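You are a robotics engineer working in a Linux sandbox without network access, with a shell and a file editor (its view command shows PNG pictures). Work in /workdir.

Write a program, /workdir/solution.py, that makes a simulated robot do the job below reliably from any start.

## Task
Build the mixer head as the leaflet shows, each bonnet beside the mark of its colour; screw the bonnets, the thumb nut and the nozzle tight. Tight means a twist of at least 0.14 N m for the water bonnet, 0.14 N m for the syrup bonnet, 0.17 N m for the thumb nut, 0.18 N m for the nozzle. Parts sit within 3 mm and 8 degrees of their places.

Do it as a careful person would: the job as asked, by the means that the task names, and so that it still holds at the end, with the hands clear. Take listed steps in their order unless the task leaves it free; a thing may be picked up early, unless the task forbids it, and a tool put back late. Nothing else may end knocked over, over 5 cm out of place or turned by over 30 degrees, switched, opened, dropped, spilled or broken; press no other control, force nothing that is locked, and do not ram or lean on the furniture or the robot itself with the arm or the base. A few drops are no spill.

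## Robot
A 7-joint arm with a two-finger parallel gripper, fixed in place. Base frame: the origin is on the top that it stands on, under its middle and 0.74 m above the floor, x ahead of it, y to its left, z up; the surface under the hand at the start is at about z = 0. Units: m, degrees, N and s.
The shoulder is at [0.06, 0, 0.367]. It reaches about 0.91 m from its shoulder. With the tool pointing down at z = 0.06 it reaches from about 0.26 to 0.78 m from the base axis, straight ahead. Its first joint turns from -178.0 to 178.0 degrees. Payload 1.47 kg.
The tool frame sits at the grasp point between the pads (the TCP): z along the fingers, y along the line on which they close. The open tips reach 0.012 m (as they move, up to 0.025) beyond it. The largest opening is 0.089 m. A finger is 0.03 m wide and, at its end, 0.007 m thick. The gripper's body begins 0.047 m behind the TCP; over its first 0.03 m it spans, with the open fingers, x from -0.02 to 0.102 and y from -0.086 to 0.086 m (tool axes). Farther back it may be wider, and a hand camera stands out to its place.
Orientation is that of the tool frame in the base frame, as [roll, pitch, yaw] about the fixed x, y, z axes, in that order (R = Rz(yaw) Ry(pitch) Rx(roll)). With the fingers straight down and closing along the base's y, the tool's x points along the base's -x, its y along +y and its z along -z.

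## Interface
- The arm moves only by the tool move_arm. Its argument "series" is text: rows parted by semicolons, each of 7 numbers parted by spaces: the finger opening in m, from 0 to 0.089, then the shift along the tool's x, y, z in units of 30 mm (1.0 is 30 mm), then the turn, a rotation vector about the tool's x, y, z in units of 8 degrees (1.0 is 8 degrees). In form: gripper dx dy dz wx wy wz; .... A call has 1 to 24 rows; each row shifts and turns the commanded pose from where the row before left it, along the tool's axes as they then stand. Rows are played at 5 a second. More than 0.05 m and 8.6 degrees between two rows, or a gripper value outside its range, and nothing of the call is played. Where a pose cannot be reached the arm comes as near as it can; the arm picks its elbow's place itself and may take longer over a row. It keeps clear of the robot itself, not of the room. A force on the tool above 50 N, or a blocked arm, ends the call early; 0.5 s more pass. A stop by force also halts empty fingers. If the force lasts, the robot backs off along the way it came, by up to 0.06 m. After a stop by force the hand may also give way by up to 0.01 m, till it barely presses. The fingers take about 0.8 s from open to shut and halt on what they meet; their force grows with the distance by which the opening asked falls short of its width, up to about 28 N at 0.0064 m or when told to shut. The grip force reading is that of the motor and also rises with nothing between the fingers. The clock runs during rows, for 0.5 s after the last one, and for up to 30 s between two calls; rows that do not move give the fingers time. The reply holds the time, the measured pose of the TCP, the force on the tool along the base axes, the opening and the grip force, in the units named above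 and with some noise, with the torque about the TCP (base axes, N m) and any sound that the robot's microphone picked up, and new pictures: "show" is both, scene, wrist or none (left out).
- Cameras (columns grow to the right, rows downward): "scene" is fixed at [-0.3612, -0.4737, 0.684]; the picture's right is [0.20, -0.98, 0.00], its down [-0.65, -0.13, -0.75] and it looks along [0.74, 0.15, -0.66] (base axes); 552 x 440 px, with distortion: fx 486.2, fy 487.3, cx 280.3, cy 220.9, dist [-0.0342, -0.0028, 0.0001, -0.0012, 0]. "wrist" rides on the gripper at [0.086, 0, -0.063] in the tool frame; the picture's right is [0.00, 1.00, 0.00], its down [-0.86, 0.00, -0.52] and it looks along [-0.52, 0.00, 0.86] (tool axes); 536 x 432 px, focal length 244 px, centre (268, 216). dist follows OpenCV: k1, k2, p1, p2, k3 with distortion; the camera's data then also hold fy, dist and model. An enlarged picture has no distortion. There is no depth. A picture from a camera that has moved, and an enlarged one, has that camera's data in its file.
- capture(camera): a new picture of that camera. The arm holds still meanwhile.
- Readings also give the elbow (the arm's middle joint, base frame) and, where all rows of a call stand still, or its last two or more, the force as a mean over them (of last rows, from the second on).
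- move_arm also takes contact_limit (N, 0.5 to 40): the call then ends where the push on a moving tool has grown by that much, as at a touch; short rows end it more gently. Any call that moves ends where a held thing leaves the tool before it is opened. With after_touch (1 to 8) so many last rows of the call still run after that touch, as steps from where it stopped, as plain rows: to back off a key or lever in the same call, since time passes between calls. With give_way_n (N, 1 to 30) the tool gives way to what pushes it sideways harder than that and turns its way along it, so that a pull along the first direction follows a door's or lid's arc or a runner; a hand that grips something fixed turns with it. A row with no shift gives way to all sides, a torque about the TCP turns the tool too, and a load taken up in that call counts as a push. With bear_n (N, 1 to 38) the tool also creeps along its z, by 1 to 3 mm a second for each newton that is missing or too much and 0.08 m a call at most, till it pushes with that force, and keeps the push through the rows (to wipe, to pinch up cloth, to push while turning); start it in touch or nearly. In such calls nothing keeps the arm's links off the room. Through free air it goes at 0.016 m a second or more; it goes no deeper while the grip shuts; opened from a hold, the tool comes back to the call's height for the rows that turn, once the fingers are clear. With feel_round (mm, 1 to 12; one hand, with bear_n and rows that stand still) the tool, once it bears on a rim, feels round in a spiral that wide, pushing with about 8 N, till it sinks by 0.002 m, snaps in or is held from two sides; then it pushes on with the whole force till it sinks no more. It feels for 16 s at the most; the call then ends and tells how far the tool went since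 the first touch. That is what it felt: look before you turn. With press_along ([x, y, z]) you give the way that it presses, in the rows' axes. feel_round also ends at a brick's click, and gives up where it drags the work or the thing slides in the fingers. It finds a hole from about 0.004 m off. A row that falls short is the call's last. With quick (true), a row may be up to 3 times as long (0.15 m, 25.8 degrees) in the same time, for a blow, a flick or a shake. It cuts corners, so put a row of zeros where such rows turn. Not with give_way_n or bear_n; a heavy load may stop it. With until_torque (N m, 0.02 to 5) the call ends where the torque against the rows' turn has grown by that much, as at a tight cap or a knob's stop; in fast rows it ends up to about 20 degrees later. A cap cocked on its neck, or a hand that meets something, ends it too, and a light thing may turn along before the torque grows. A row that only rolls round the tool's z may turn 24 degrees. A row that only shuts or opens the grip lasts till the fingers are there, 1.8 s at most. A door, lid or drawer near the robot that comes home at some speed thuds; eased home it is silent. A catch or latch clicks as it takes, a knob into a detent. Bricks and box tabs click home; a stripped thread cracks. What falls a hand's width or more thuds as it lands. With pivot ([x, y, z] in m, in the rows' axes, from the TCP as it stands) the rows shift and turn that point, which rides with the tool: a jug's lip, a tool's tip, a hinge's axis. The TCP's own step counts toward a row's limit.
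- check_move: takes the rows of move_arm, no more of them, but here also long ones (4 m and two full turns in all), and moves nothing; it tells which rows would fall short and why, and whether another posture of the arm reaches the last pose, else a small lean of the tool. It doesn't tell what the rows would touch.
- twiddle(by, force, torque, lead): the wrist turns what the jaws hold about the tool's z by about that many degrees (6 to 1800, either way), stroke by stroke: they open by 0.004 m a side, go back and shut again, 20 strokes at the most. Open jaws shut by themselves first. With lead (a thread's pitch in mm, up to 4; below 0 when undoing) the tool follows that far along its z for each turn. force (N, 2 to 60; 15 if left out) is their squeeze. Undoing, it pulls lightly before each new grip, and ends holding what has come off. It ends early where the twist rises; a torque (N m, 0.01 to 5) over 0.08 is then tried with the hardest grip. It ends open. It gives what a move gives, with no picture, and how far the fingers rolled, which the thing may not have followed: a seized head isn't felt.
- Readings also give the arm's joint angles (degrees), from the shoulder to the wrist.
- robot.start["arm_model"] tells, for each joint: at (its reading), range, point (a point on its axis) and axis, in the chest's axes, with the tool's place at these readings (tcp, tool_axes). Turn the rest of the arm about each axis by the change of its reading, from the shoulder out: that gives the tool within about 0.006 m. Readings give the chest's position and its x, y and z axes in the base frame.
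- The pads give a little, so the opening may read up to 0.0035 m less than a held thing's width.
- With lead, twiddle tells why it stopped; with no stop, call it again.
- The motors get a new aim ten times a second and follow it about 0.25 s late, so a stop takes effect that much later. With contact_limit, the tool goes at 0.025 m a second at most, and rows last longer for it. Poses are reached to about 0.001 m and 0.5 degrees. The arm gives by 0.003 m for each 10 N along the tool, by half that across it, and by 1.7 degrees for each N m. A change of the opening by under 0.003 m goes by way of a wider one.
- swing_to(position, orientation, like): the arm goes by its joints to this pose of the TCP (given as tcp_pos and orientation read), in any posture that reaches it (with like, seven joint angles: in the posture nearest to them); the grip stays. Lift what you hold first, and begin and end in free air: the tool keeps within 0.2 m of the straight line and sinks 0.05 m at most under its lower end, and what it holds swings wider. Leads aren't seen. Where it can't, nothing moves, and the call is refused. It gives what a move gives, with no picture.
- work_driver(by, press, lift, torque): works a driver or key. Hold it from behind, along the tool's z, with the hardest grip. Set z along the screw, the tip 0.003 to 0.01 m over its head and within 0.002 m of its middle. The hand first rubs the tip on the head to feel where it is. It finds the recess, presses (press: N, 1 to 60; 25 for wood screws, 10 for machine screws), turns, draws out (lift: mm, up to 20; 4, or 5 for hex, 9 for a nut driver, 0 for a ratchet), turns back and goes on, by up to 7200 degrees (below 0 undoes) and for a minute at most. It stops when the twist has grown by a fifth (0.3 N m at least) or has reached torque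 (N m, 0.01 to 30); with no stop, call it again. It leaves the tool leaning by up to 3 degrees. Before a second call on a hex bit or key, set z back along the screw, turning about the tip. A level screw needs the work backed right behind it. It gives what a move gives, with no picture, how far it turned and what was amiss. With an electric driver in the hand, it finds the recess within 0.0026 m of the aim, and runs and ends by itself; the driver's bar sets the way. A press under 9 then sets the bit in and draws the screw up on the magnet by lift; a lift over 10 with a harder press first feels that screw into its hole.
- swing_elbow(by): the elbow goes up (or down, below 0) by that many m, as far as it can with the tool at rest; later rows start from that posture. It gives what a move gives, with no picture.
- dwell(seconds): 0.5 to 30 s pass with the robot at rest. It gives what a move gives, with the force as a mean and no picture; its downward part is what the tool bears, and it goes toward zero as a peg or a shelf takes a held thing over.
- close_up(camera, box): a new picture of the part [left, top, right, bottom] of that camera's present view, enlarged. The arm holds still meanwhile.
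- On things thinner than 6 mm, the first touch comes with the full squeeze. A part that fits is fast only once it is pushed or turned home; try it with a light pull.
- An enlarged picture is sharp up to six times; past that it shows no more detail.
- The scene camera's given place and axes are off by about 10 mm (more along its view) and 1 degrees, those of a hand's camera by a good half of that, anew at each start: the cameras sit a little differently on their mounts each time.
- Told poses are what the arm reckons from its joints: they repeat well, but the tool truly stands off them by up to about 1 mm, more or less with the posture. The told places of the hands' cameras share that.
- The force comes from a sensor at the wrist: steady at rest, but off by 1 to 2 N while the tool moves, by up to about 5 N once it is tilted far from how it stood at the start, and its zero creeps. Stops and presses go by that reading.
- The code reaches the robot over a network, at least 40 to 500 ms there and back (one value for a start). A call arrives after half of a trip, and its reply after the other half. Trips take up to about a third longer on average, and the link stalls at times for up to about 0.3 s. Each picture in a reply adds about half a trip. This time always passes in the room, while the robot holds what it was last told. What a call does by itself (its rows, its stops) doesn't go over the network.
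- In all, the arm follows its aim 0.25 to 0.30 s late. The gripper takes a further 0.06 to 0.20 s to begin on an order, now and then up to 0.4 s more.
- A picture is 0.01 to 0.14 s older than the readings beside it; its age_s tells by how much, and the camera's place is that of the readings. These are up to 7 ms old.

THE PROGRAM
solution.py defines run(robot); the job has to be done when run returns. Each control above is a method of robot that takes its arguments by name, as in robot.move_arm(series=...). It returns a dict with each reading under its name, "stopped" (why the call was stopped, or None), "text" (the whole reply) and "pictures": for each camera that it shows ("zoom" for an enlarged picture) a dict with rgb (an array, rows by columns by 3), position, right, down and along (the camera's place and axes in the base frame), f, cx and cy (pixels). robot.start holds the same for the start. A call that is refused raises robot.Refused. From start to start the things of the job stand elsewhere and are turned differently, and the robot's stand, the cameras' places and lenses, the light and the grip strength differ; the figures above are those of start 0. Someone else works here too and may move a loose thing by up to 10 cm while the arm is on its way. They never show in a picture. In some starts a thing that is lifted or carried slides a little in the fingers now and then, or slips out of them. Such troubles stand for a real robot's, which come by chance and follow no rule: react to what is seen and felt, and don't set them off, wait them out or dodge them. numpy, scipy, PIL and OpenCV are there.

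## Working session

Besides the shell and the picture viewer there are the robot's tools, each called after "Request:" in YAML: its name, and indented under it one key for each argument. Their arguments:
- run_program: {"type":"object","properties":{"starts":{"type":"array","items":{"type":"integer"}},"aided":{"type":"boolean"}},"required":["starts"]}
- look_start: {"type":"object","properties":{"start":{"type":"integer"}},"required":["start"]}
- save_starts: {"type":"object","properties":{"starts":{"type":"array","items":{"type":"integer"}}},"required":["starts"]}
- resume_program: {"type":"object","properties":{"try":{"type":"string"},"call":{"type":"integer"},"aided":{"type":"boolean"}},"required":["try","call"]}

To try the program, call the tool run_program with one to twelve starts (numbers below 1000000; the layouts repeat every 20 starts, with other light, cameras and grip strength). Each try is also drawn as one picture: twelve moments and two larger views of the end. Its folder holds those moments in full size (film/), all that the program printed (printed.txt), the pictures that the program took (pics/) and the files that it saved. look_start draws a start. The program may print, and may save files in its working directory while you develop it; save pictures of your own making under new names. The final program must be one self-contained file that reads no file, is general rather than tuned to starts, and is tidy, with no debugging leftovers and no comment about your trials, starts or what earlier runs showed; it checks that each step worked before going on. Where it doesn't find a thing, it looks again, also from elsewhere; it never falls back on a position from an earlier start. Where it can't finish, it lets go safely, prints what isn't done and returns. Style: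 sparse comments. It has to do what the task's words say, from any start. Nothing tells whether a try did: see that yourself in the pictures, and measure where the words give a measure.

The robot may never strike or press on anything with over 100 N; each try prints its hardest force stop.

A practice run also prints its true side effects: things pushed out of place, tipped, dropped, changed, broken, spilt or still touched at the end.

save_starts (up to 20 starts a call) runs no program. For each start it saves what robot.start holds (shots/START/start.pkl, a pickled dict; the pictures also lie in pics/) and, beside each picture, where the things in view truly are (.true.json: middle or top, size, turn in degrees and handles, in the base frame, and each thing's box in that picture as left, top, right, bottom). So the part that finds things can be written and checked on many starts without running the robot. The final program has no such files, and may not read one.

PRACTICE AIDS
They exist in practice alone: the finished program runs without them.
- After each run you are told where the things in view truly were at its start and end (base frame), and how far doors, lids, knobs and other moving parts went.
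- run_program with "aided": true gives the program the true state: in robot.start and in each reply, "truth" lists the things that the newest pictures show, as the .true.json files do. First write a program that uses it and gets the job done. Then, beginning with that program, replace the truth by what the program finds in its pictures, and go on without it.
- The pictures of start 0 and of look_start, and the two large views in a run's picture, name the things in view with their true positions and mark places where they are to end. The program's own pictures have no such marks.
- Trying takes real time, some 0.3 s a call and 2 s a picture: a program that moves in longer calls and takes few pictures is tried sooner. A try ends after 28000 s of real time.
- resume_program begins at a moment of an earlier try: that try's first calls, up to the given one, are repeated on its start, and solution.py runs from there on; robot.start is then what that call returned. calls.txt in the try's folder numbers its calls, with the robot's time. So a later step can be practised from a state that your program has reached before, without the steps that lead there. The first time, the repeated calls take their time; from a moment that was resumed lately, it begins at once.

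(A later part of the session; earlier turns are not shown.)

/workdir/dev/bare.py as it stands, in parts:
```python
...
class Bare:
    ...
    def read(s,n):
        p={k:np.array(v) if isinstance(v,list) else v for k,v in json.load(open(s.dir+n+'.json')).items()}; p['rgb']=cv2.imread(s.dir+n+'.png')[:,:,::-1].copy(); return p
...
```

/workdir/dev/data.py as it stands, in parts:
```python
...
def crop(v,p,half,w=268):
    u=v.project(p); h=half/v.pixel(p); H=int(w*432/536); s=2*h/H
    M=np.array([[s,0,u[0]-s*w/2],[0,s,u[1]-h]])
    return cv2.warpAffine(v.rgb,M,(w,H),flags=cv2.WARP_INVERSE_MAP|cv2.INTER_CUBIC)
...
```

Request:
run_program:
  starts: [4010,4011,4012,4013,4014,4015,4016,4017,4018,4019]
  aided: false

```text
start 4010: the program ran to its end; ended at 1147 s after 641 calls; force stops 0; side effects: none; picture: runs/033_start4010/film.png
truly, at the start (base frame, m): ceramic sleeve middle [0.438, -0.443, 0.009], turned -44.0 degrees; flow piston middle [0.419, -0.547, 0.022], turned -109.0 degrees; spring middle [0.253, -0.618, 0.01], turned -26.0 degrees; solenoid coil middle [0.371, -0.255, 0.015], turned 71.0 degrees; ceramic sleeve middle [0.479, -0.463, 0.017], turned -162.0 degrees; flow piston middle [0.22, -0.557, 0.022], turned -147.0 degrees; spring middle [0.253, -0.536, 0.01], turned 51.0 degrees; solenoid coil middle [0.064, -0.266, 0.027], turned 132.0 degrees; coil yoke middle [0.087, -0.206, 0.022], turned 132.0 degrees; nozzle seal middle [0.157, -0.295, 0.023], turned 132.0 degrees; diffuser middle [0.256, -0.261, 0.021], turned -25.0 degrees; water bonnet middle [0.58, -0.666, 0.041], turned -120.0 degrees; syrup bonnet middle [0.361, -0.654, 0.029], turned -51.0 degrees; thumb nut middle [-0.024, -0.265, 0.02],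 turned -138.0 degrees; nozzle middle [0.079, -0.365, 0.047], turned -138.0 degrees; mixer head leaflet middle [0.03, -0.65, 0.133], turned 138.0 degrees
truly, at the end (base frame, m): solenoid coil middle [0.31, -0.502, 0.055], turned 56.0 degrees; solenoid coil middle [0.276, -0.467, 0.055], turned 164.0 degrees; coil yoke middle [0.293, -0.484, 0.072], turned 135.0 degrees; nozzle seal middle [0.339, -0.439, 0.043], turned 157.0 degrees; diffuser middle [0.339, -0.439, 0.061], turned -34.0 degrees; water bonnet middle [0.383, -0.489, 0.069], turned -123.0 degrees; syrup bonnet middle [0.289, -0.395, 0.069], turned -47.0 degrees; thumb nut middle [0.294, -0.484, 0.082], turned -119.0 degrees; nozzle middle [0.339, -0.439, 0.08], turned -131.0 degrees; mixer head leaflet middle [0.03, -0.65, 0.133], turned 138.0 degrees; regulator parts board middle [0.56, -0.623, 0.006], turned 148.0 degrees; nozzle parts board middle [0.071, -0.281, 0.01], turned 132.0 degrees
At the thumb nut: the arm was stopped: stopped in row 9: the held thing left the tool; the commanded pose is now the measured one
The mixer head is built and tight.

start 4011: the program ran to its end; ended at 1222 s after 631 calls; force stops 0; side effects: none; picture: runs/033_start4011/film.png
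truly, at the start (base frame, m): ceramic sleeve middle [0.779, 0.189, 0.017], turned -25.0 degrees; flow piston middle [0.532, 0.466, 0.022], turned 52.0 degrees; spring middle [0.301, 0.453, 0.01], turned -34.0 degrees; solenoid coil middle [0.307, 0.398, 0.015], turned 12.0 degrees; ceramic sleeve middle [0.349, 0.154, 0.017], turned 84.0 degrees; flow piston middle [0.55, 0.19, 0.022], turned 153.0 degrees; spring middle [0.631, 0.138, 0.01], turned 15.0 degrees; solenoid coil middle [0.285, 0.198, 0.015], turned 35.0 degrees; coil yoke middle [0.027, 0.359, 0.022], turned 163.0 degrees; nozzle seal middle [0.133, 0.319, 0.023], turned 163.0 degrees; diffuser middle [0.053, 0.47, 0.021], turned -135.0 degrees; water bonnet middle [0.608, 0.26, 0.041], turned -28.0 degrees; syrup bonnet middle [0.478, 0.209, 0.029], turned -161.0 degrees; thumb nut middle [0.109, 0.487, 0.008], turned -68.0 degrees; nozzle middle [0.42, 0.45, 0.035], turned -72.0 degrees; mixer head leaflet middle [0.389, -0.013, 0.133], turned -175.0 degrees
truly, at the end (base frame, m): solenoid coil middle [0.326, 0.264, 0.055], turned -20.0 degrees; solenoid coil middle [0.375, 0.265, 0.055], turned 55.0 degrees; coil yoke middle [0.35, 0.265, 0.072], turned 180.0 degrees; nozzle seal middle [0.349, 0.329, 0.043], turned 129.0 degrees; diffuser middle [0.35, 0.329, 0.061], turned 179.0 degrees; water bonnet middle [0.416, 0.325, 0.069], turned 5.0 degrees; syrup bonnet middle [0.284, 0.325, 0.069], turned -117.0 degrees; thumb nut middle [0.35, 0.265, 0.082], turned -145.0 degrees; nozzle middle [0.35, 0.329, 0.08], turned -91.0 degrees; mixer head leaflet middle [0.389, -0.013, 0.133], turned -175.0 degrees; regulator parts board middle [0.628, 0.33, 0.006], turned -178.0 degrees; nozzle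 parts board middle [0.052, 0.286, 0.01], turned 163.0 degrees
The mixer head is built and tight.

start 4012: the program ran to its end; ended at 1349 s after 657 calls; force stops 0; side effects: none; picture: runs/033_start4012/film.png
truly, at the start (base frame, m): ceramic sleeve middle [0.691, -0.165, 0.017], turned 38.0 degrees; flow piston middle [0.431, -0.302, 0.022], turned 105.0 degrees; spring middle [0.619, -0.123, 0.01], turned 158.0 degrees; solenoid coil middle [0.245, 0.079, 0.027], turned 150.0 degrees; ceramic sleeve middle [0.65, -0.153, 0.017], turned -72.0 degrees; flow piston middle [0.706, -0.223, 0.022], turned -100.0 degrees; spring middle [0.799, -0.252, 0.01], turned -166.0 degrees; solenoid coil middle [0.514, -0.012, 0.015], turned -55.0 degrees; coil yoke middle [0.299, 0.113, 0.022], turned 150.0 degrees; nozzle seal middle [0.394, 0.051, 0.023], turned 150.0 degrees; diffuser middle [0.28, -0.011, 0.025], turned 150.0 degrees; water bonnet middle [0.574, -0.436, 0.029], turned -129.0 degrees; syrup bonnet middle [0.532, -0.407, 0.016], turned 137.0 degrees; thumb nut middle [0.212, 0.022, 0.02], turned -120.0 degrees; nozzle middle [0.378, -0.238, 0.035], turned 20.0 degrees; nozzle parts board middle [0.307, 0.037, 0.01], turned 150.0 degrees
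truly, at the end (base frame, m): solenoid coil middle [0.419, -0.184, 0.055], turned 69.0 degrees; solenoid coil middle [0.452, -0.218, 0.055], turned -76.0 degrees; coil yoke middle [0.435, -0.201, 0.072], turned 135.0 degrees; nozzle seal middle [0.48, -0.155, 0.043], turned 109.0 degrees; diffuser middle [0.481, -0.156, 0.061], turned 133.0 degrees; water bonnet middle [0.524, -0.206, 0.069], turned -116.0 degrees; syrup bonnet middle [0.431, -0.112, 0.069], turned 107.0 degrees; thumb nut middle [0.435, -0.201, 0.082], turned -175.0 degrees; nozzle middle [0.48, -0.156, 0.08], turned -14.0 degrees; mixer head leaflet middle [0.242, -0.382, 0.133], turned 142.0 degrees; nozzle parts board middle [0.307, 0.037, 0.01], turned 150.0 degrees; regulator parts board middle [0.668, -0.35, 0.006], turned 135.0 degrees
At the coil: the coil is not where it was
At the coil: the coil is not where it was
The mixer head is built and tight.

start 4013: the program ran to its end; ended at 1172 s after 627 calls; force stops 0; side effects: none; picture: runs/033_start4013/film.png
truly, at the start (base frame, m): ceramic sleeve middle [0.813, -0.205, 0.017], turned -144.0 degrees; flow piston middle [0.775, -0.393, 0.022], turned -29.0 degrees; spring middle [0.41, -0.207, 0.01], turned -108.0 degrees; solenoid coil middle [0.404, 0.18, 0.015], turned 47.0 degrees; ceramic sleeve middle [0.492, -0.368, 0.017], turned 145.0 degrees; flow piston middle [0.604, -0.133, 0.022], turned -175.0 degrees; spring middle [0.674, -0.085, 0.01], turned 148.0 degrees; solenoid coil middle [0.328, 0.263, 0.015], turned -145.0 degrees; coil yoke middle [0.303, 0.172, 0.022], turned 135.0 degrees; nozzle seal middle [0.378, 0.087, 0.023], turned 135.0 degrees; diffuser middle [0.253, 0.057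, 0.025], turned 135.0 degrees; water bonnet middle [0.612, -0.295, 0.041], turned -162.0 degrees; syrup bonnet middle [0.481, -0.288, 0.029], turned 46.0 degrees; thumb nut middle [0.196, 0.106, 0.02], turned -135.0 degrees; nozzle middle [0.526, 0.045, 0.035], turned 18.0 degrees; nozzle parts board middle [0.291, 0.096, 0.01], turned 135.0 degrees
truly, at the end (base frame, m): solenoid coil middle [0.452, -0.148, 0.055], turned 11.0 degrees; solenoid coil middle [0.418, -0.114, 0.055], turned 160.0 degrees; coil yoke middle [0.436, -0.131, 0.072], turned -45.0 degrees; nozzle seal middle [0.48, -0.086, 0.043], turned 109.0 degrees; diffuser middle [0.48, -0.086, 0.061], turned 107.0 degrees; water bonnet middle [0.524, -0.135, 0.069], turned -138.0 degrees; syrup bonnet middle [0.431, -0.042, 0.069], turned 81.0 degrees; thumb nut middle [0.435, -0.131, 0.082], turned 143.0 degrees; nozzle middle [0.48, -0.085, 0.08], turned -14.0 degrees; regulator parts board middle [0.682, -0.283, 0.006], turned 132.0 degrees; nozzle parts board middle [0.291, 0.096, 0.01], turned 135.0 degrees; mixer head leaflet middle [0.246, -0.381, 0.133], turned 140.0 degrees
The mixer head is built and tight.

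start 4014: the program ran to its end; ended at 1315 s after 690 calls; force stops 0; side effects: none; picture: runs/033_start4014/film.png
truly, at the start (base frame, m): ceramic sleeve middle [0.613, 0.263, 0.017], turned -27.0 degrees; flow piston middle [0.85, 0.265, 0.022], turned 14.0 degrees; spring middle [0.689, 0.027, 0.01], turned 10.0 degrees; solenoid coil middle [0.327, 0.277, 0.015], turned 133.0 degrees; ceramic sleeve middle [0.689, 0.241, 0.017], turned -66.0 degrees; flow piston middle [0.584, 0.014, 0.022], turned 167.0 degrees; spring middle [0.755, -0.082, 0.01], turned 115.0 degrees; solenoid coil middle [0.525, -0.032, 0.015], turned 65.0 degrees; coil yoke middle [0.261, 0.117, 0.022], turned 163.0 degrees; nozzle seal middle [0.367, 0.078, 0.023], turned 163.0 degrees; diffuser middle [0.27, -0.008, 0.025], turned 163.0 degrees; water bonnet middle [0.736, -0.014, 0.016], turned -177.0 degrees; syrup bonnet middle [0.703, -0.035, 0.029], turned -171.0 degrees; thumb nut middle [0.197, 0.009, 0.02], turned -107.0 degrees; nozzle middle [0.506, 0.22, 0.035], turned -175.0 degrees; nozzle parts board middle [0.286, 0.045, 0.01], turned 163.0 degrees
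truly, at the end (base frame, m): solenoid coil middle [0.526, 0.065, 0.055], turned 108.0 degrees; solenoid coil middle [0.574, 0.064, 0.055], turned 62.0 degrees; coil yoke middle [0.549, 0.065, 0.072], turned 180.0 degrees; nozzle seal middle [0.551, 0.129, 0.042], turned 154.0 degrees; diffuser middle [0.55, 0.129, 0.061], turned 174.0 degrees; water bonnet middle [0.616, 0.125, 0.069], turned 24.0 degrees; syrup bonnet middle [0.484, 0.125, 0.069], turned -147.0 degrees; thumb nut middle [0.55, 0.065, 0.082], turned -134.0 degrees; nozzle middle [0.55, 0.129, 0.08], turned 149.0 degrees; regulator parts board middle [0.82, 0.125, 0.006], turned 180.0 degrees; nozzle parts board middle [0.286, 0.045, 0.01], turned 163.0 degrees; mixer head leaflet middle [0.53, -0.246, 0.133], turned 176.0 degrees
At the yoke: the yoke would not go in
The mixer head is built and tight.

start 4015: the program ran to its end; ended at 1333 s after 685 calls; force stops 0; side effects: none; picture: runs/033_start4015/film.png
truly, at the start (base frame, m): ceramic sleeve middle [0.338, 0.271, 0.009], turned 132.0 degrees; flow piston middle [0.563, 0.161, 0.022], turned 59.0 degrees; spring middle [0.517, 0.146, 0.01], turned -38.0 degrees; solenoid coil middle [0.735, 0.361, 0.015], turned -8.0 degrees; ceramic sleeve middle [0.142, 0.271, 0.017], turned -143.0 degrees; flow piston middle [0.276, 0.41, 0.022], turned 72.0 degrees; spring middle [0.258, -0.03, 0.01], turned 68.0 degrees; solenoid coil middle [0.612, 0.237, 0.015], turned 171.0 degrees; coil yoke middle [0.74, 0.479, 0.022], turned 45.0 degrees; nozzle seal middle [0.655, 0.403, 0.023], turned 45.0 degrees; diffuser middle [0.453, 0.484, 0.021], turned 33.0 degrees; water bonnet middle [0.32, 0.014, 0.041],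 turned 151.0 degrees; syrup bonnet middle [0.445, 0.08, 0.041], turned 5.0 degrees; thumb nut middle [0.584, 0.308, 0.008], turned -22.0 degrees; nozzle middle [0.376, 0.424, 0.035], turned 176.0 degrees; regulator parts board middle [0.327, 0.098, 0.006], turned 42.0 degrees
truly, at the end (base frame, m): solenoid coil middle [0.452, 0.36, 0.055], turned 1.0 degrees; solenoid coil middle [0.418, 0.326, 0.055], turned -173.0 degrees; coil yoke middle [0.435, 0.343, 0.072], turned 45.0 degrees; nozzle seal middle [0.48, 0.297, 0.043], turned 63.0 degrees; diffuser middle [0.48, 0.298, 0.061], turned 11.0 degrees; water bonnet middle [0.431, 0.254, 0.069], turned -160.0 degrees; syrup bonnet middle [0.524, 0.347, 0.069], turned 19.0 degrees; thumb nut middle [0.435, 0.343, 0.082], turned 32.0 degrees; nozzle middle [0.48, 0.298, 0.08], turned 142.0 degrees; nozzle parts board middle [0.664, 0.49, 0.01], turned 45.0 degrees; regulator parts board middle [0.327, 0.098, 0.006], turned 42.0 degrees; mixer head leaflet middle [0.298, 0.62, 0.133], turned 42.0 degrees
At the yoke: the arm was stopped: the held thing left the tool; the commanded pose is now the measured one
The mixer head is built and tight.

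start 4016: the program ran to its end; ended at 1153 s after 648 calls; force stops 0; side effects: none; picture: runs/033_start4016/film.png
truly, at the start (base frame, m): ceramic sleeve middle [0.371, -0.598, 0.017], turned 164.0 degrees; flow piston middle [0.283, -0.422, 0.007], turned 8.0 degrees; spring middle [0.361, -0.508, 0.01], turned -43.0 degrees; solenoid coil middle [0.227, 0.09, 0.027], turned 93.0 degrees; ceramic sleeve middle [0.122, -0.394, 0.017], turned 52.0 degrees; flow piston middle [0.371, -0.23, 0.022], turned 24.0 degrees; spring middle [0.151, -0.238, 0.01], turned 170.0 degrees; solenoid coil middle [0.412, -0.028, 0.015], turned 76.0 degrees; coil yoke middle [0.285, 0.063, 0.022], turned 93.0 degrees; nozzle seal middle [0.283, -0.05, 0.023], turned 93.0 degrees; diffuser middle [0.122, -0.337, 0.021], turned 29.0 degrees; water bonnet middle [0.133, -0.694, 0.041], turned 30.0 degrees; syrup bonnet middle [0.194, -0.656, 0.041], turned 136.0 degrees; thumb nut middle [0.153, -0.179, 0.008], turned 176.0 degrees; nozzle middle [0.355, -0.328, 0.035], turned -93.0 degrees; mixer head leaflet middle [-0.073, -0.416, 0.133], turned 79.0 degrees
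truly, at the end (base frame, m): solenoid coil middle [0.214, -0.276, 0.055], turned -8.0 degrees; solenoid coil middle [0.215, -0.324, 0.055], turned 9.0 degrees; coil yoke middle [0.215, -0.3, 0.072], turned -90.0 degrees; nozzle seal middle [0.278, -0.3, 0.043], turned 45.0 degrees; diffuser middle [0.278, -0.3, 0.061], turned 44.0 degrees; water bonnet middle [0.275, -0.366, 0.069], turned 63.0 degrees; syrup bonnet middle [0.275, -0.234, 0.069], turned 177.0 degrees; thumb nut middle [0.215, -0.3, 0.082], turned 163.0 degrees; nozzle middle [0.279, -0.3, 0.08], turned -128.0 degrees; mixer head leaflet middle [-0.073, -0.416, 0.133], turned 79.0 degrees; regulator parts board middle [0.198, -0.604, 0.006], turned 100.0 degrees; nozzle parts board middle [0.225, 0.015, 0.01], turned 93.0 degrees
At the spring: the spring would not go in
The mixer head is built and tight.

start 4017: the program ran to its end; ended at 1157 s after 626 calls; force stops 0; side effects: none; picture: runs/033_start4017/film.png
truly, at the start (base frame, m): ceramic sleeve middle [0.748, 0.464, 0.017], turned 24.0 degrees; flow piston middle [0.578, 0.28, 0.007], turned 81.0 degrees; spring middle [0.43, 0.458, 0.01], turned -142.0 degrees; solenoid coil middle [0.066, 0.314, 0.027], turned 156.0 degrees; ceramic sleeve middle [0.526, 0.402, 0.017], turned 120.0 degrees; flow piston middle [0.588, 0.471, 0.022], turned 83.0 degrees; spring middle [0.618, 0.407, 0.01], turned -133.0 degrees; solenoid coil middle [0.25, 0.485, 0.015], turned 134.0 degrees; coil yoke middle [0.117, 0.354, 0.022], turned 156.0 degrees; nozzle seal middle [0.217, 0.302, 0.023], turned 156.0 degrees; diffuser middle [0.349, 0.142, 0.021], turned -12.0 degrees; water bonnet middle [0.7, 0.162, 0.041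], turned 154.0 degrees; syrup bonnet middle [0.591, 0.232, 0.017], turned 93.0 degrees; thumb nut middle [0.355, 0.452, 0.008], turned -91.0 degrees; nozzle middle [0.495, 0.17, 0.035], turned -33.0 degrees; mixer head leaflet middle [0.425, -0.013, 0.133], turned 175.0 degrees
truly, at the end (base frame, m): solenoid coil middle [0.427, 0.265, 0.055], turned 82.0 degrees; solenoid coil middle [0.474, 0.265, 0.055], turned 99.0 degrees; coil yoke middle [0.45, 0.265, 0.072], turned 0.0 degrees; nozzle seal middle [0.45, 0.328, 0.043], turned 143.0 degrees; diffuser middle [0.451, 0.329, 0.061], turned 0.0 degrees; water bonnet middle [0.516, 0.325, 0.069], turned 168.0 degrees; syrup bonnet middle [0.384, 0.325, 0.069], turned 174.0 degrees; thumb nut middle [0.45, 0.265, 0.082], turned -162.0 degrees; nozzle middle [0.45, 0.329, 0.08], turned -25.0 degrees; mixer head leaflet middle [0.425, -0.013, 0.133], turned 175.0 degrees; regulator parts board middle [0.737, 0.263, 0.006], turned -175.0 degrees; nozzle parts board middle [0.133, 0.279, 0.01], turned 156.0 degrees
The mixer head is built and tight.

start 4018: the program ran to its end; ended at 1284 s after 627 calls; force stops 0; side effects: none; picture: runs/033_start4018/film.png
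truly, at the start (base frame, m): ceramic sleeve middle [0.628, 0.33, 0.017], turned -88.0 degrees; flow piston middle [0.512, 0.345, 0.008], turned 4.0 degrees; spring middle [0.462, 0.148, 0.01], turned -119.0 degrees; solenoid coil middle [0.246, 0.421, 0.015], turned 94.0 degrees; ceramic sleeve middle [0.572, 0.36, 0.017], turned -64.0 degrees; flow piston middle [0.577, 0.396, 0.022], turned -83.0 degrees; spring middle [0.68, 0.125, 0.01], turned 116.0 degrees; solenoid coil middle [0.252, 0.195, 0.027], turned -177.0 degrees; coil yoke middle [0.219, 0.25, 0.022], turned -177.0 degrees; nozzle seal middle [0.332, 0.25, 0.023], turned -177.0 degrees; diffuser middle [0.544, 0.123, 0.021], turned -139.0 degrees; water bonnet middle [0.885, 0.205, 0.041], turned -106.0 degrees; syrup bonnet middle [0.731, 0.213, 0.041], turned 68.0 degrees; thumb nut middle [0.331, 0.415, 0.008], turned 113.0 degrees; nozzle middle [0.633, 0.21, 0.035], turned 170.0 degrees; mixer head leaflet middle [0.454, -0.063, 0.133], turned 174.0 degrees
truly, at the end (base frame, m): solenoid coil middle [0.477, 0.215, 0.055], turned 55.0 degrees; solenoid coil middle [0.525, 0.215, 0.055], turned 166.0 degrees; coil yoke middle [0.5, 0.215, 0.072], turned -180.0 degrees; nozzle seal middle [0.5, 0.278, 0.043], turned 161.0 degrees; diffuser middle [0.5, 0.278, 0.061], turned -123.0 degrees; water bonnet middle [0.566, 0.275, 0.069], turned -84.0 degrees; syrup bonnet middle [0.434, 0.275, 0.069], turned 77.0 degrees; thumb nut middle [0.5, 0.215, 0.082], turned 57.0 degrees; nozzle middle [0.5, 0.279, 0.08], turned 161.0 degrees; nozzle parts board middle [0.267, 0.191, 0.01], turned -177.0 degrees; mixer head leaflet middle [0.454, -0.063, 0.133], turned 174.0 degrees; regulator parts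 board middle [0.806, 0.276, 0.006], turned 175.0 degrees
The mixer head is built and tight.

start 4019: the program ran to its end; ended at 1167 s after 660 calls; force stops 0; side effects: none; picture: runs/033_start4019/film.png
truly, at the start (base frame, m): ceramic sleeve middle [0.674, -0.033, 0.017], turned 76.0 degrees; flow piston middle [0.592, 0.193, 0.022], turned 128.0 degrees; spring middle [0.665, 0.075, 0.007], turned 21.0 degrees; solenoid coil middle [0.237, 0.079, 0.027], turned -179.0 degrees; ceramic sleeve middle [0.665, 0.234, 0.017], turned 145.0 degrees; flow piston middle [0.585, -0.027, 0.022], turned 145.0 degrees; spring middle [0.498, 0.259, 0.01], turned 146.0 degrees; solenoid coil middle [0.435, 0.26, 0.015], turned -109.0 degrees; coil yoke middle [0.265, 0.137, 0.022], turned -179.0 degrees; nozzle seal middle [0.378, 0.133, 0.023], turned -179.0 degrees; diffuser middle [0.525, -0.02, 0.021], turned -80.0 degrees; water bonnet middle [0.811, 0.252, 0.029], turned 161.0 degrees; syrup bonnet middle [0.763, 0.086, 0.041], turned -177.0 degrees; thumb nut middle [0.262, 0.27, 0.008], turned 169.0 degrees; nozzle middle [0.381, 0.028, 0.047], turned -89.0 degrees; nozzle parts board middle [0.312, 0.076, 0.01], turned -179.0 degrees
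truly, at the end (base frame, m): solenoid coil middle [0.527, 0.065, 0.055], turned 173.0 degrees; solenoid coil middle [0.575, 0.065, 0.055], turned -155.0 degrees; coil yoke middle [0.55, 0.065, 0.072], turned -180.0 degrees; nozzle seal middle [0.55, 0.129, 0.043], turned 153.0 degrees; diffuser middle [0.549, 0.129, 0.061], turned -60.0 degrees; water bonnet middle [0.616, 0.125, 0.069], turned -89.0 degrees; syrup bonnet middle [0.484, 0.125, 0.069], turned -160.0 degrees; thumb nut middle [0.55, 0.065, 0.082], turned 79.0 degrees; nozzle middle [0.55, 0.129, 0.08], turned -91.0 degrees; mixer head leaflet middle [0.527, -0.207, 0.133], turned 176.0 degrees; nozzle parts board middle [0.312, 0.076, 0.01], turned -179.0 degrees; regulator parts board middle [0.82, 0.125, 0.006], turned 180.0 degrees
The mixer head is built and tight.
```

```bash
cd /workdir && cmp solution.py tmp/final_032.py && echo same && python3 -c "import ast;ast.parse(open('solution.py').read());print('parses')" && wc -l solution.py && ls runs | tail -25 && ls runs/033_start4010 runs/033_start4010/film 2>/dev/null
```

```text
same
parses
2167 solution.py
031_start3008
031_start3009
031_start3012
031_start3013
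031_start3015
032_start4000
032_start4001
032_start4002
032_start4003
032_start4004
032_start4005
032_start4006
032_start4007
032_start4008
032_start4009
033_start4010
033_start4011
033_start4012
033_start4013
033_start4014
033_start4015
033_start4016
033_start4017
033_start4018
033_start4019
runs/033_start4010:
calls.txt
film
film.png
pics
printed.txt
solution.py

runs/033_start4010/film:
00_0s.png
01_64s.png
02_103s.png
03_148s.png
04_210s.png
05_295s.png
06_364s.png
07_514s.png
08_703s.png
09_873s.png
10_1025s.png
11_1147s.png
```

```bash
cd /workdir && python3 - <<'E'
from PIL import Image
import glob
ds=sorted(glob.glob('runs/033_start40*'))
for d in ds:
    im=Image.open(d+'/film.png'); print(d, im.size)
E
for d in runs/033_start40*; do cmp -s $d/solution.py solution.py && echo "$d same program"; tail -n 2 $d/printed.txt; done
```

```text
runs/033_start4010 (1280, 1000)
runs/033_start4011 (1280, 1000)
runs/033_start4012 (1280, 1000)
runs/033_start4013 (1280, 1000)
runs/033_start4014 (1280, 1000)
runs/033_start4015 (1280, 1000)
runs/033_start4016 (1280, 1000)
runs/033_start4017 (1280, 1000)
runs/033_start4018 (1280, 1000)
runs/033_start4019 (1280, 1000)
runs/033_start4010 same program
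At the thumb nut: the arm was stopped: stopped in row 9: the held thing left the tool; the commanded pose is now the measured one
The mixer head is built and tight.
runs/033_start4011 same program
The mixer head is built and tight.
runs/033_start4012 same program
At the coil: the coil is not where it was
The mixer head is built and tight.
runs/033_start4013 same program
The mixer head is built and tight.
runs/033_start4014 same program
At the yoke: the yoke would not go in
The mixer head is built and tight.
runs/033_start4015 same program
At the yoke: the arm was stopped: the held thing left the tool; the commanded pose is now the measured one
The mixer head is built and tight.
runs/033_start4016 same program
At the spring: the spring would not go in
The mixer head is built and tight.
runs/033_start4017 same program
The mixer head is built and tight.
runs/033_start4018 same program
The mixer head is built and tight.
runs/033_start4019 same program
The mixer head is built and tight.
```

View /workdir/runs/033_start4010/film.png

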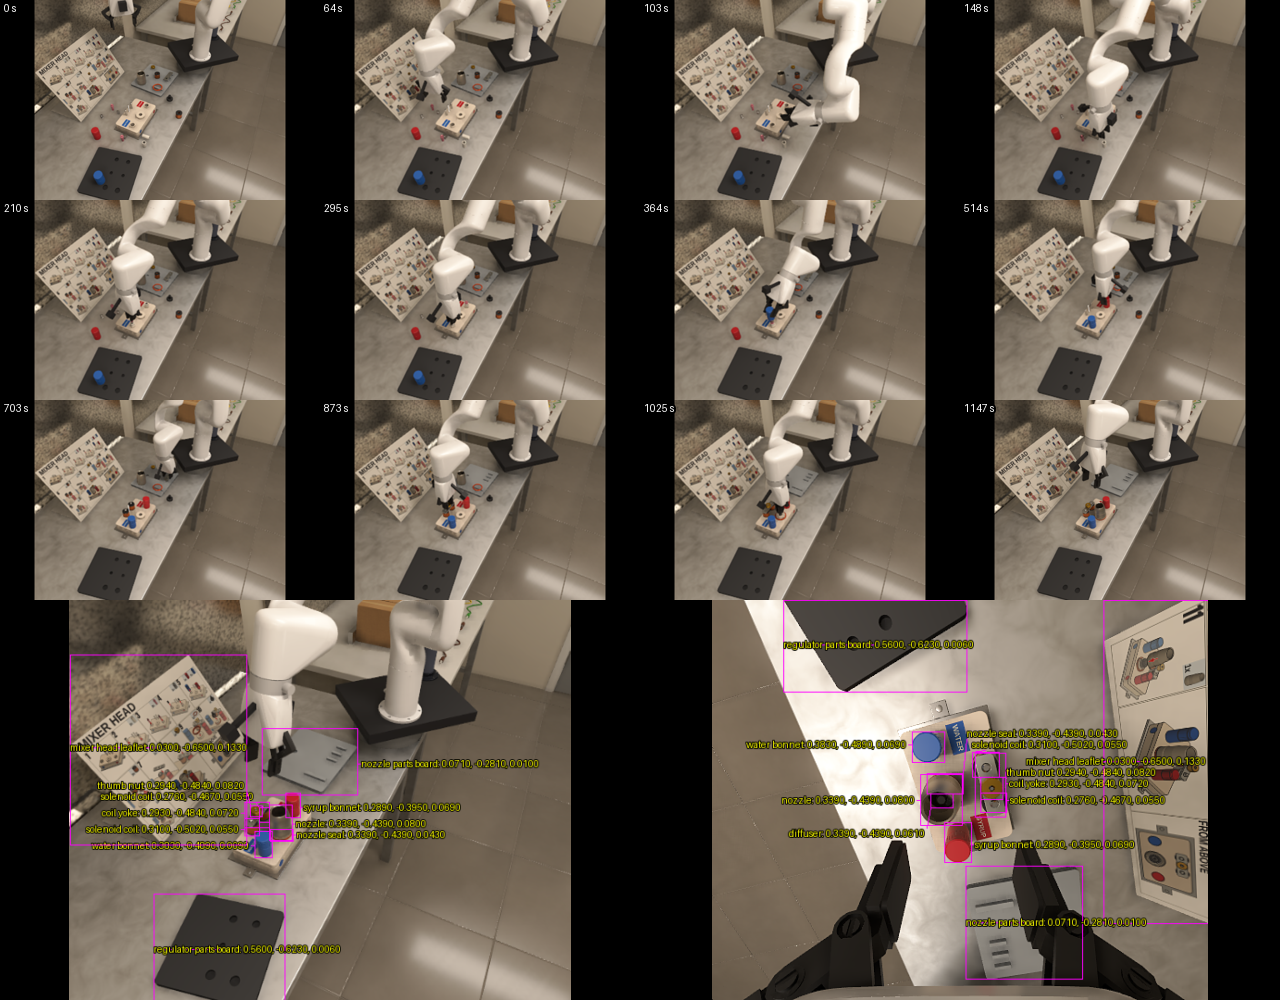

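```bash
cd /workdir && python3 - <<'E'
from PIL import Image, ImageDraw
import glob
ds=sorted(glob.glob('runs/033_start40*'))[1:]
W,H=500,400
out=Image.new('RGB',(W*3,H*3))
for i,d in enumerate(ds):
    im=Image.open(d+'/film.png').convert('RGB').crop((710,600,1210,1000))
    ImageDraw.Draw(im).text((4,4),d[-4:],fill=(0,255,0))
    out.paste(im,((i%3)*W,(i//3)*H))
out.save('tmp/ends_033.png')
E
```

```text
(no output)
```

View /workdir/tmp/ends_033.png

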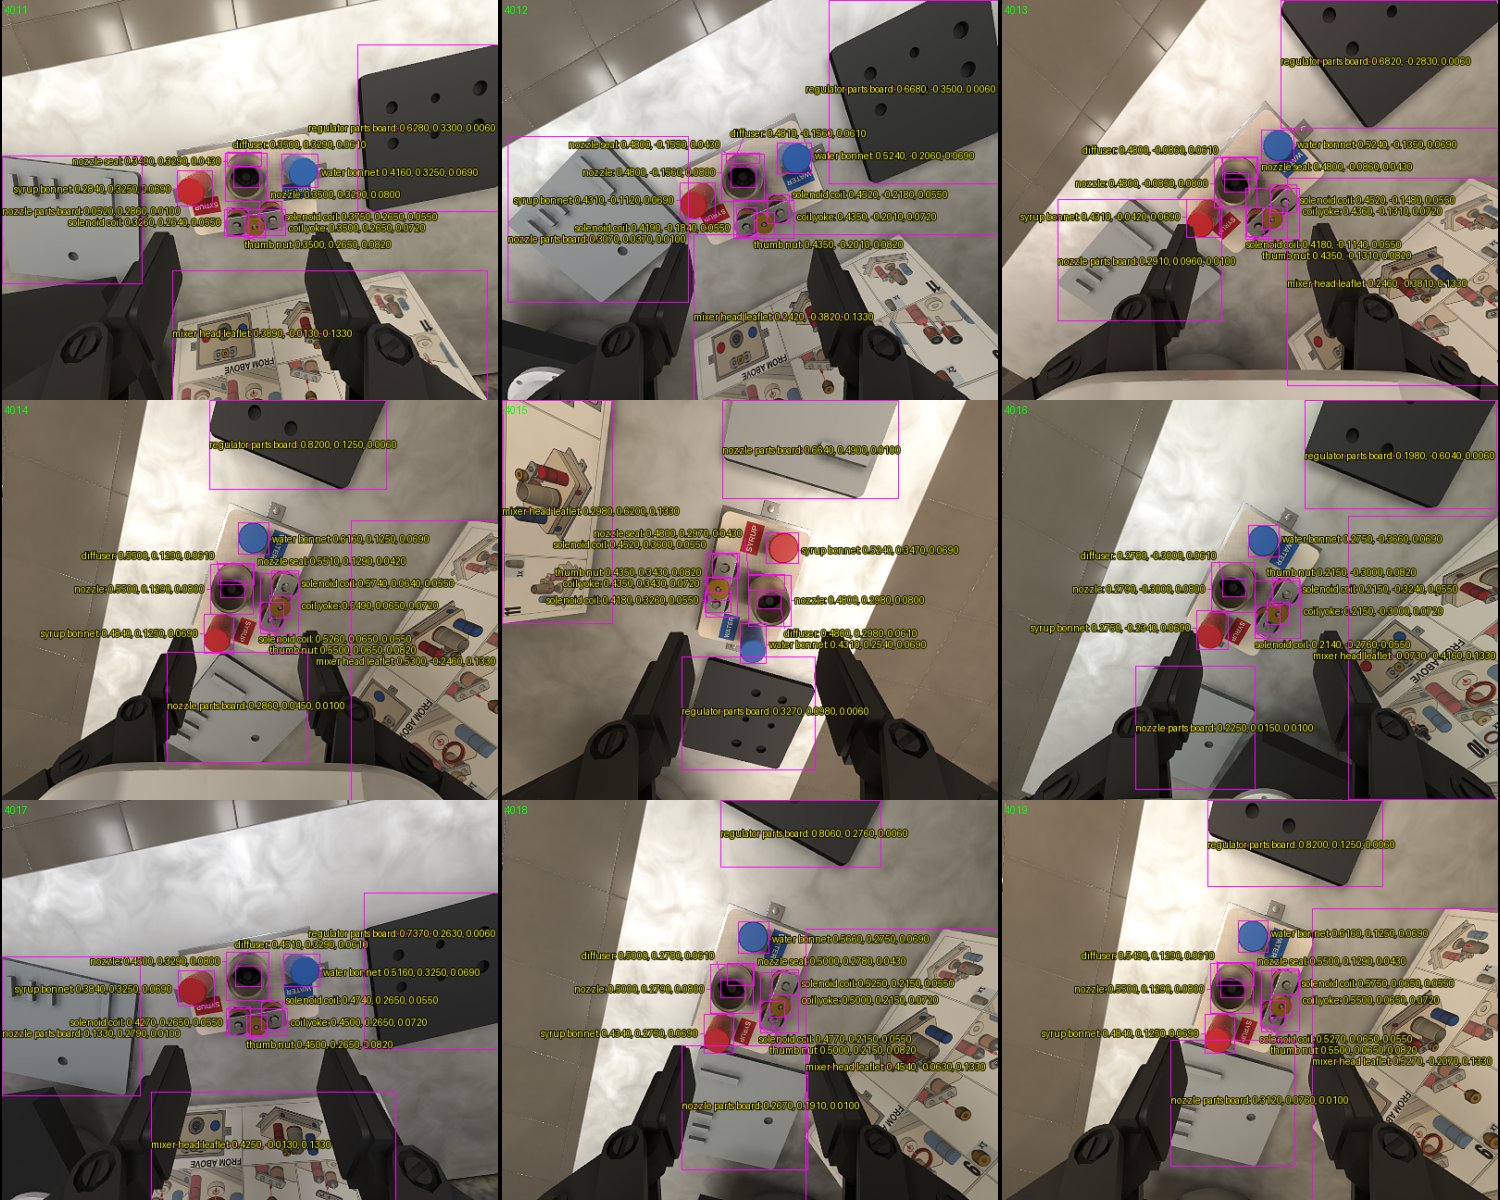

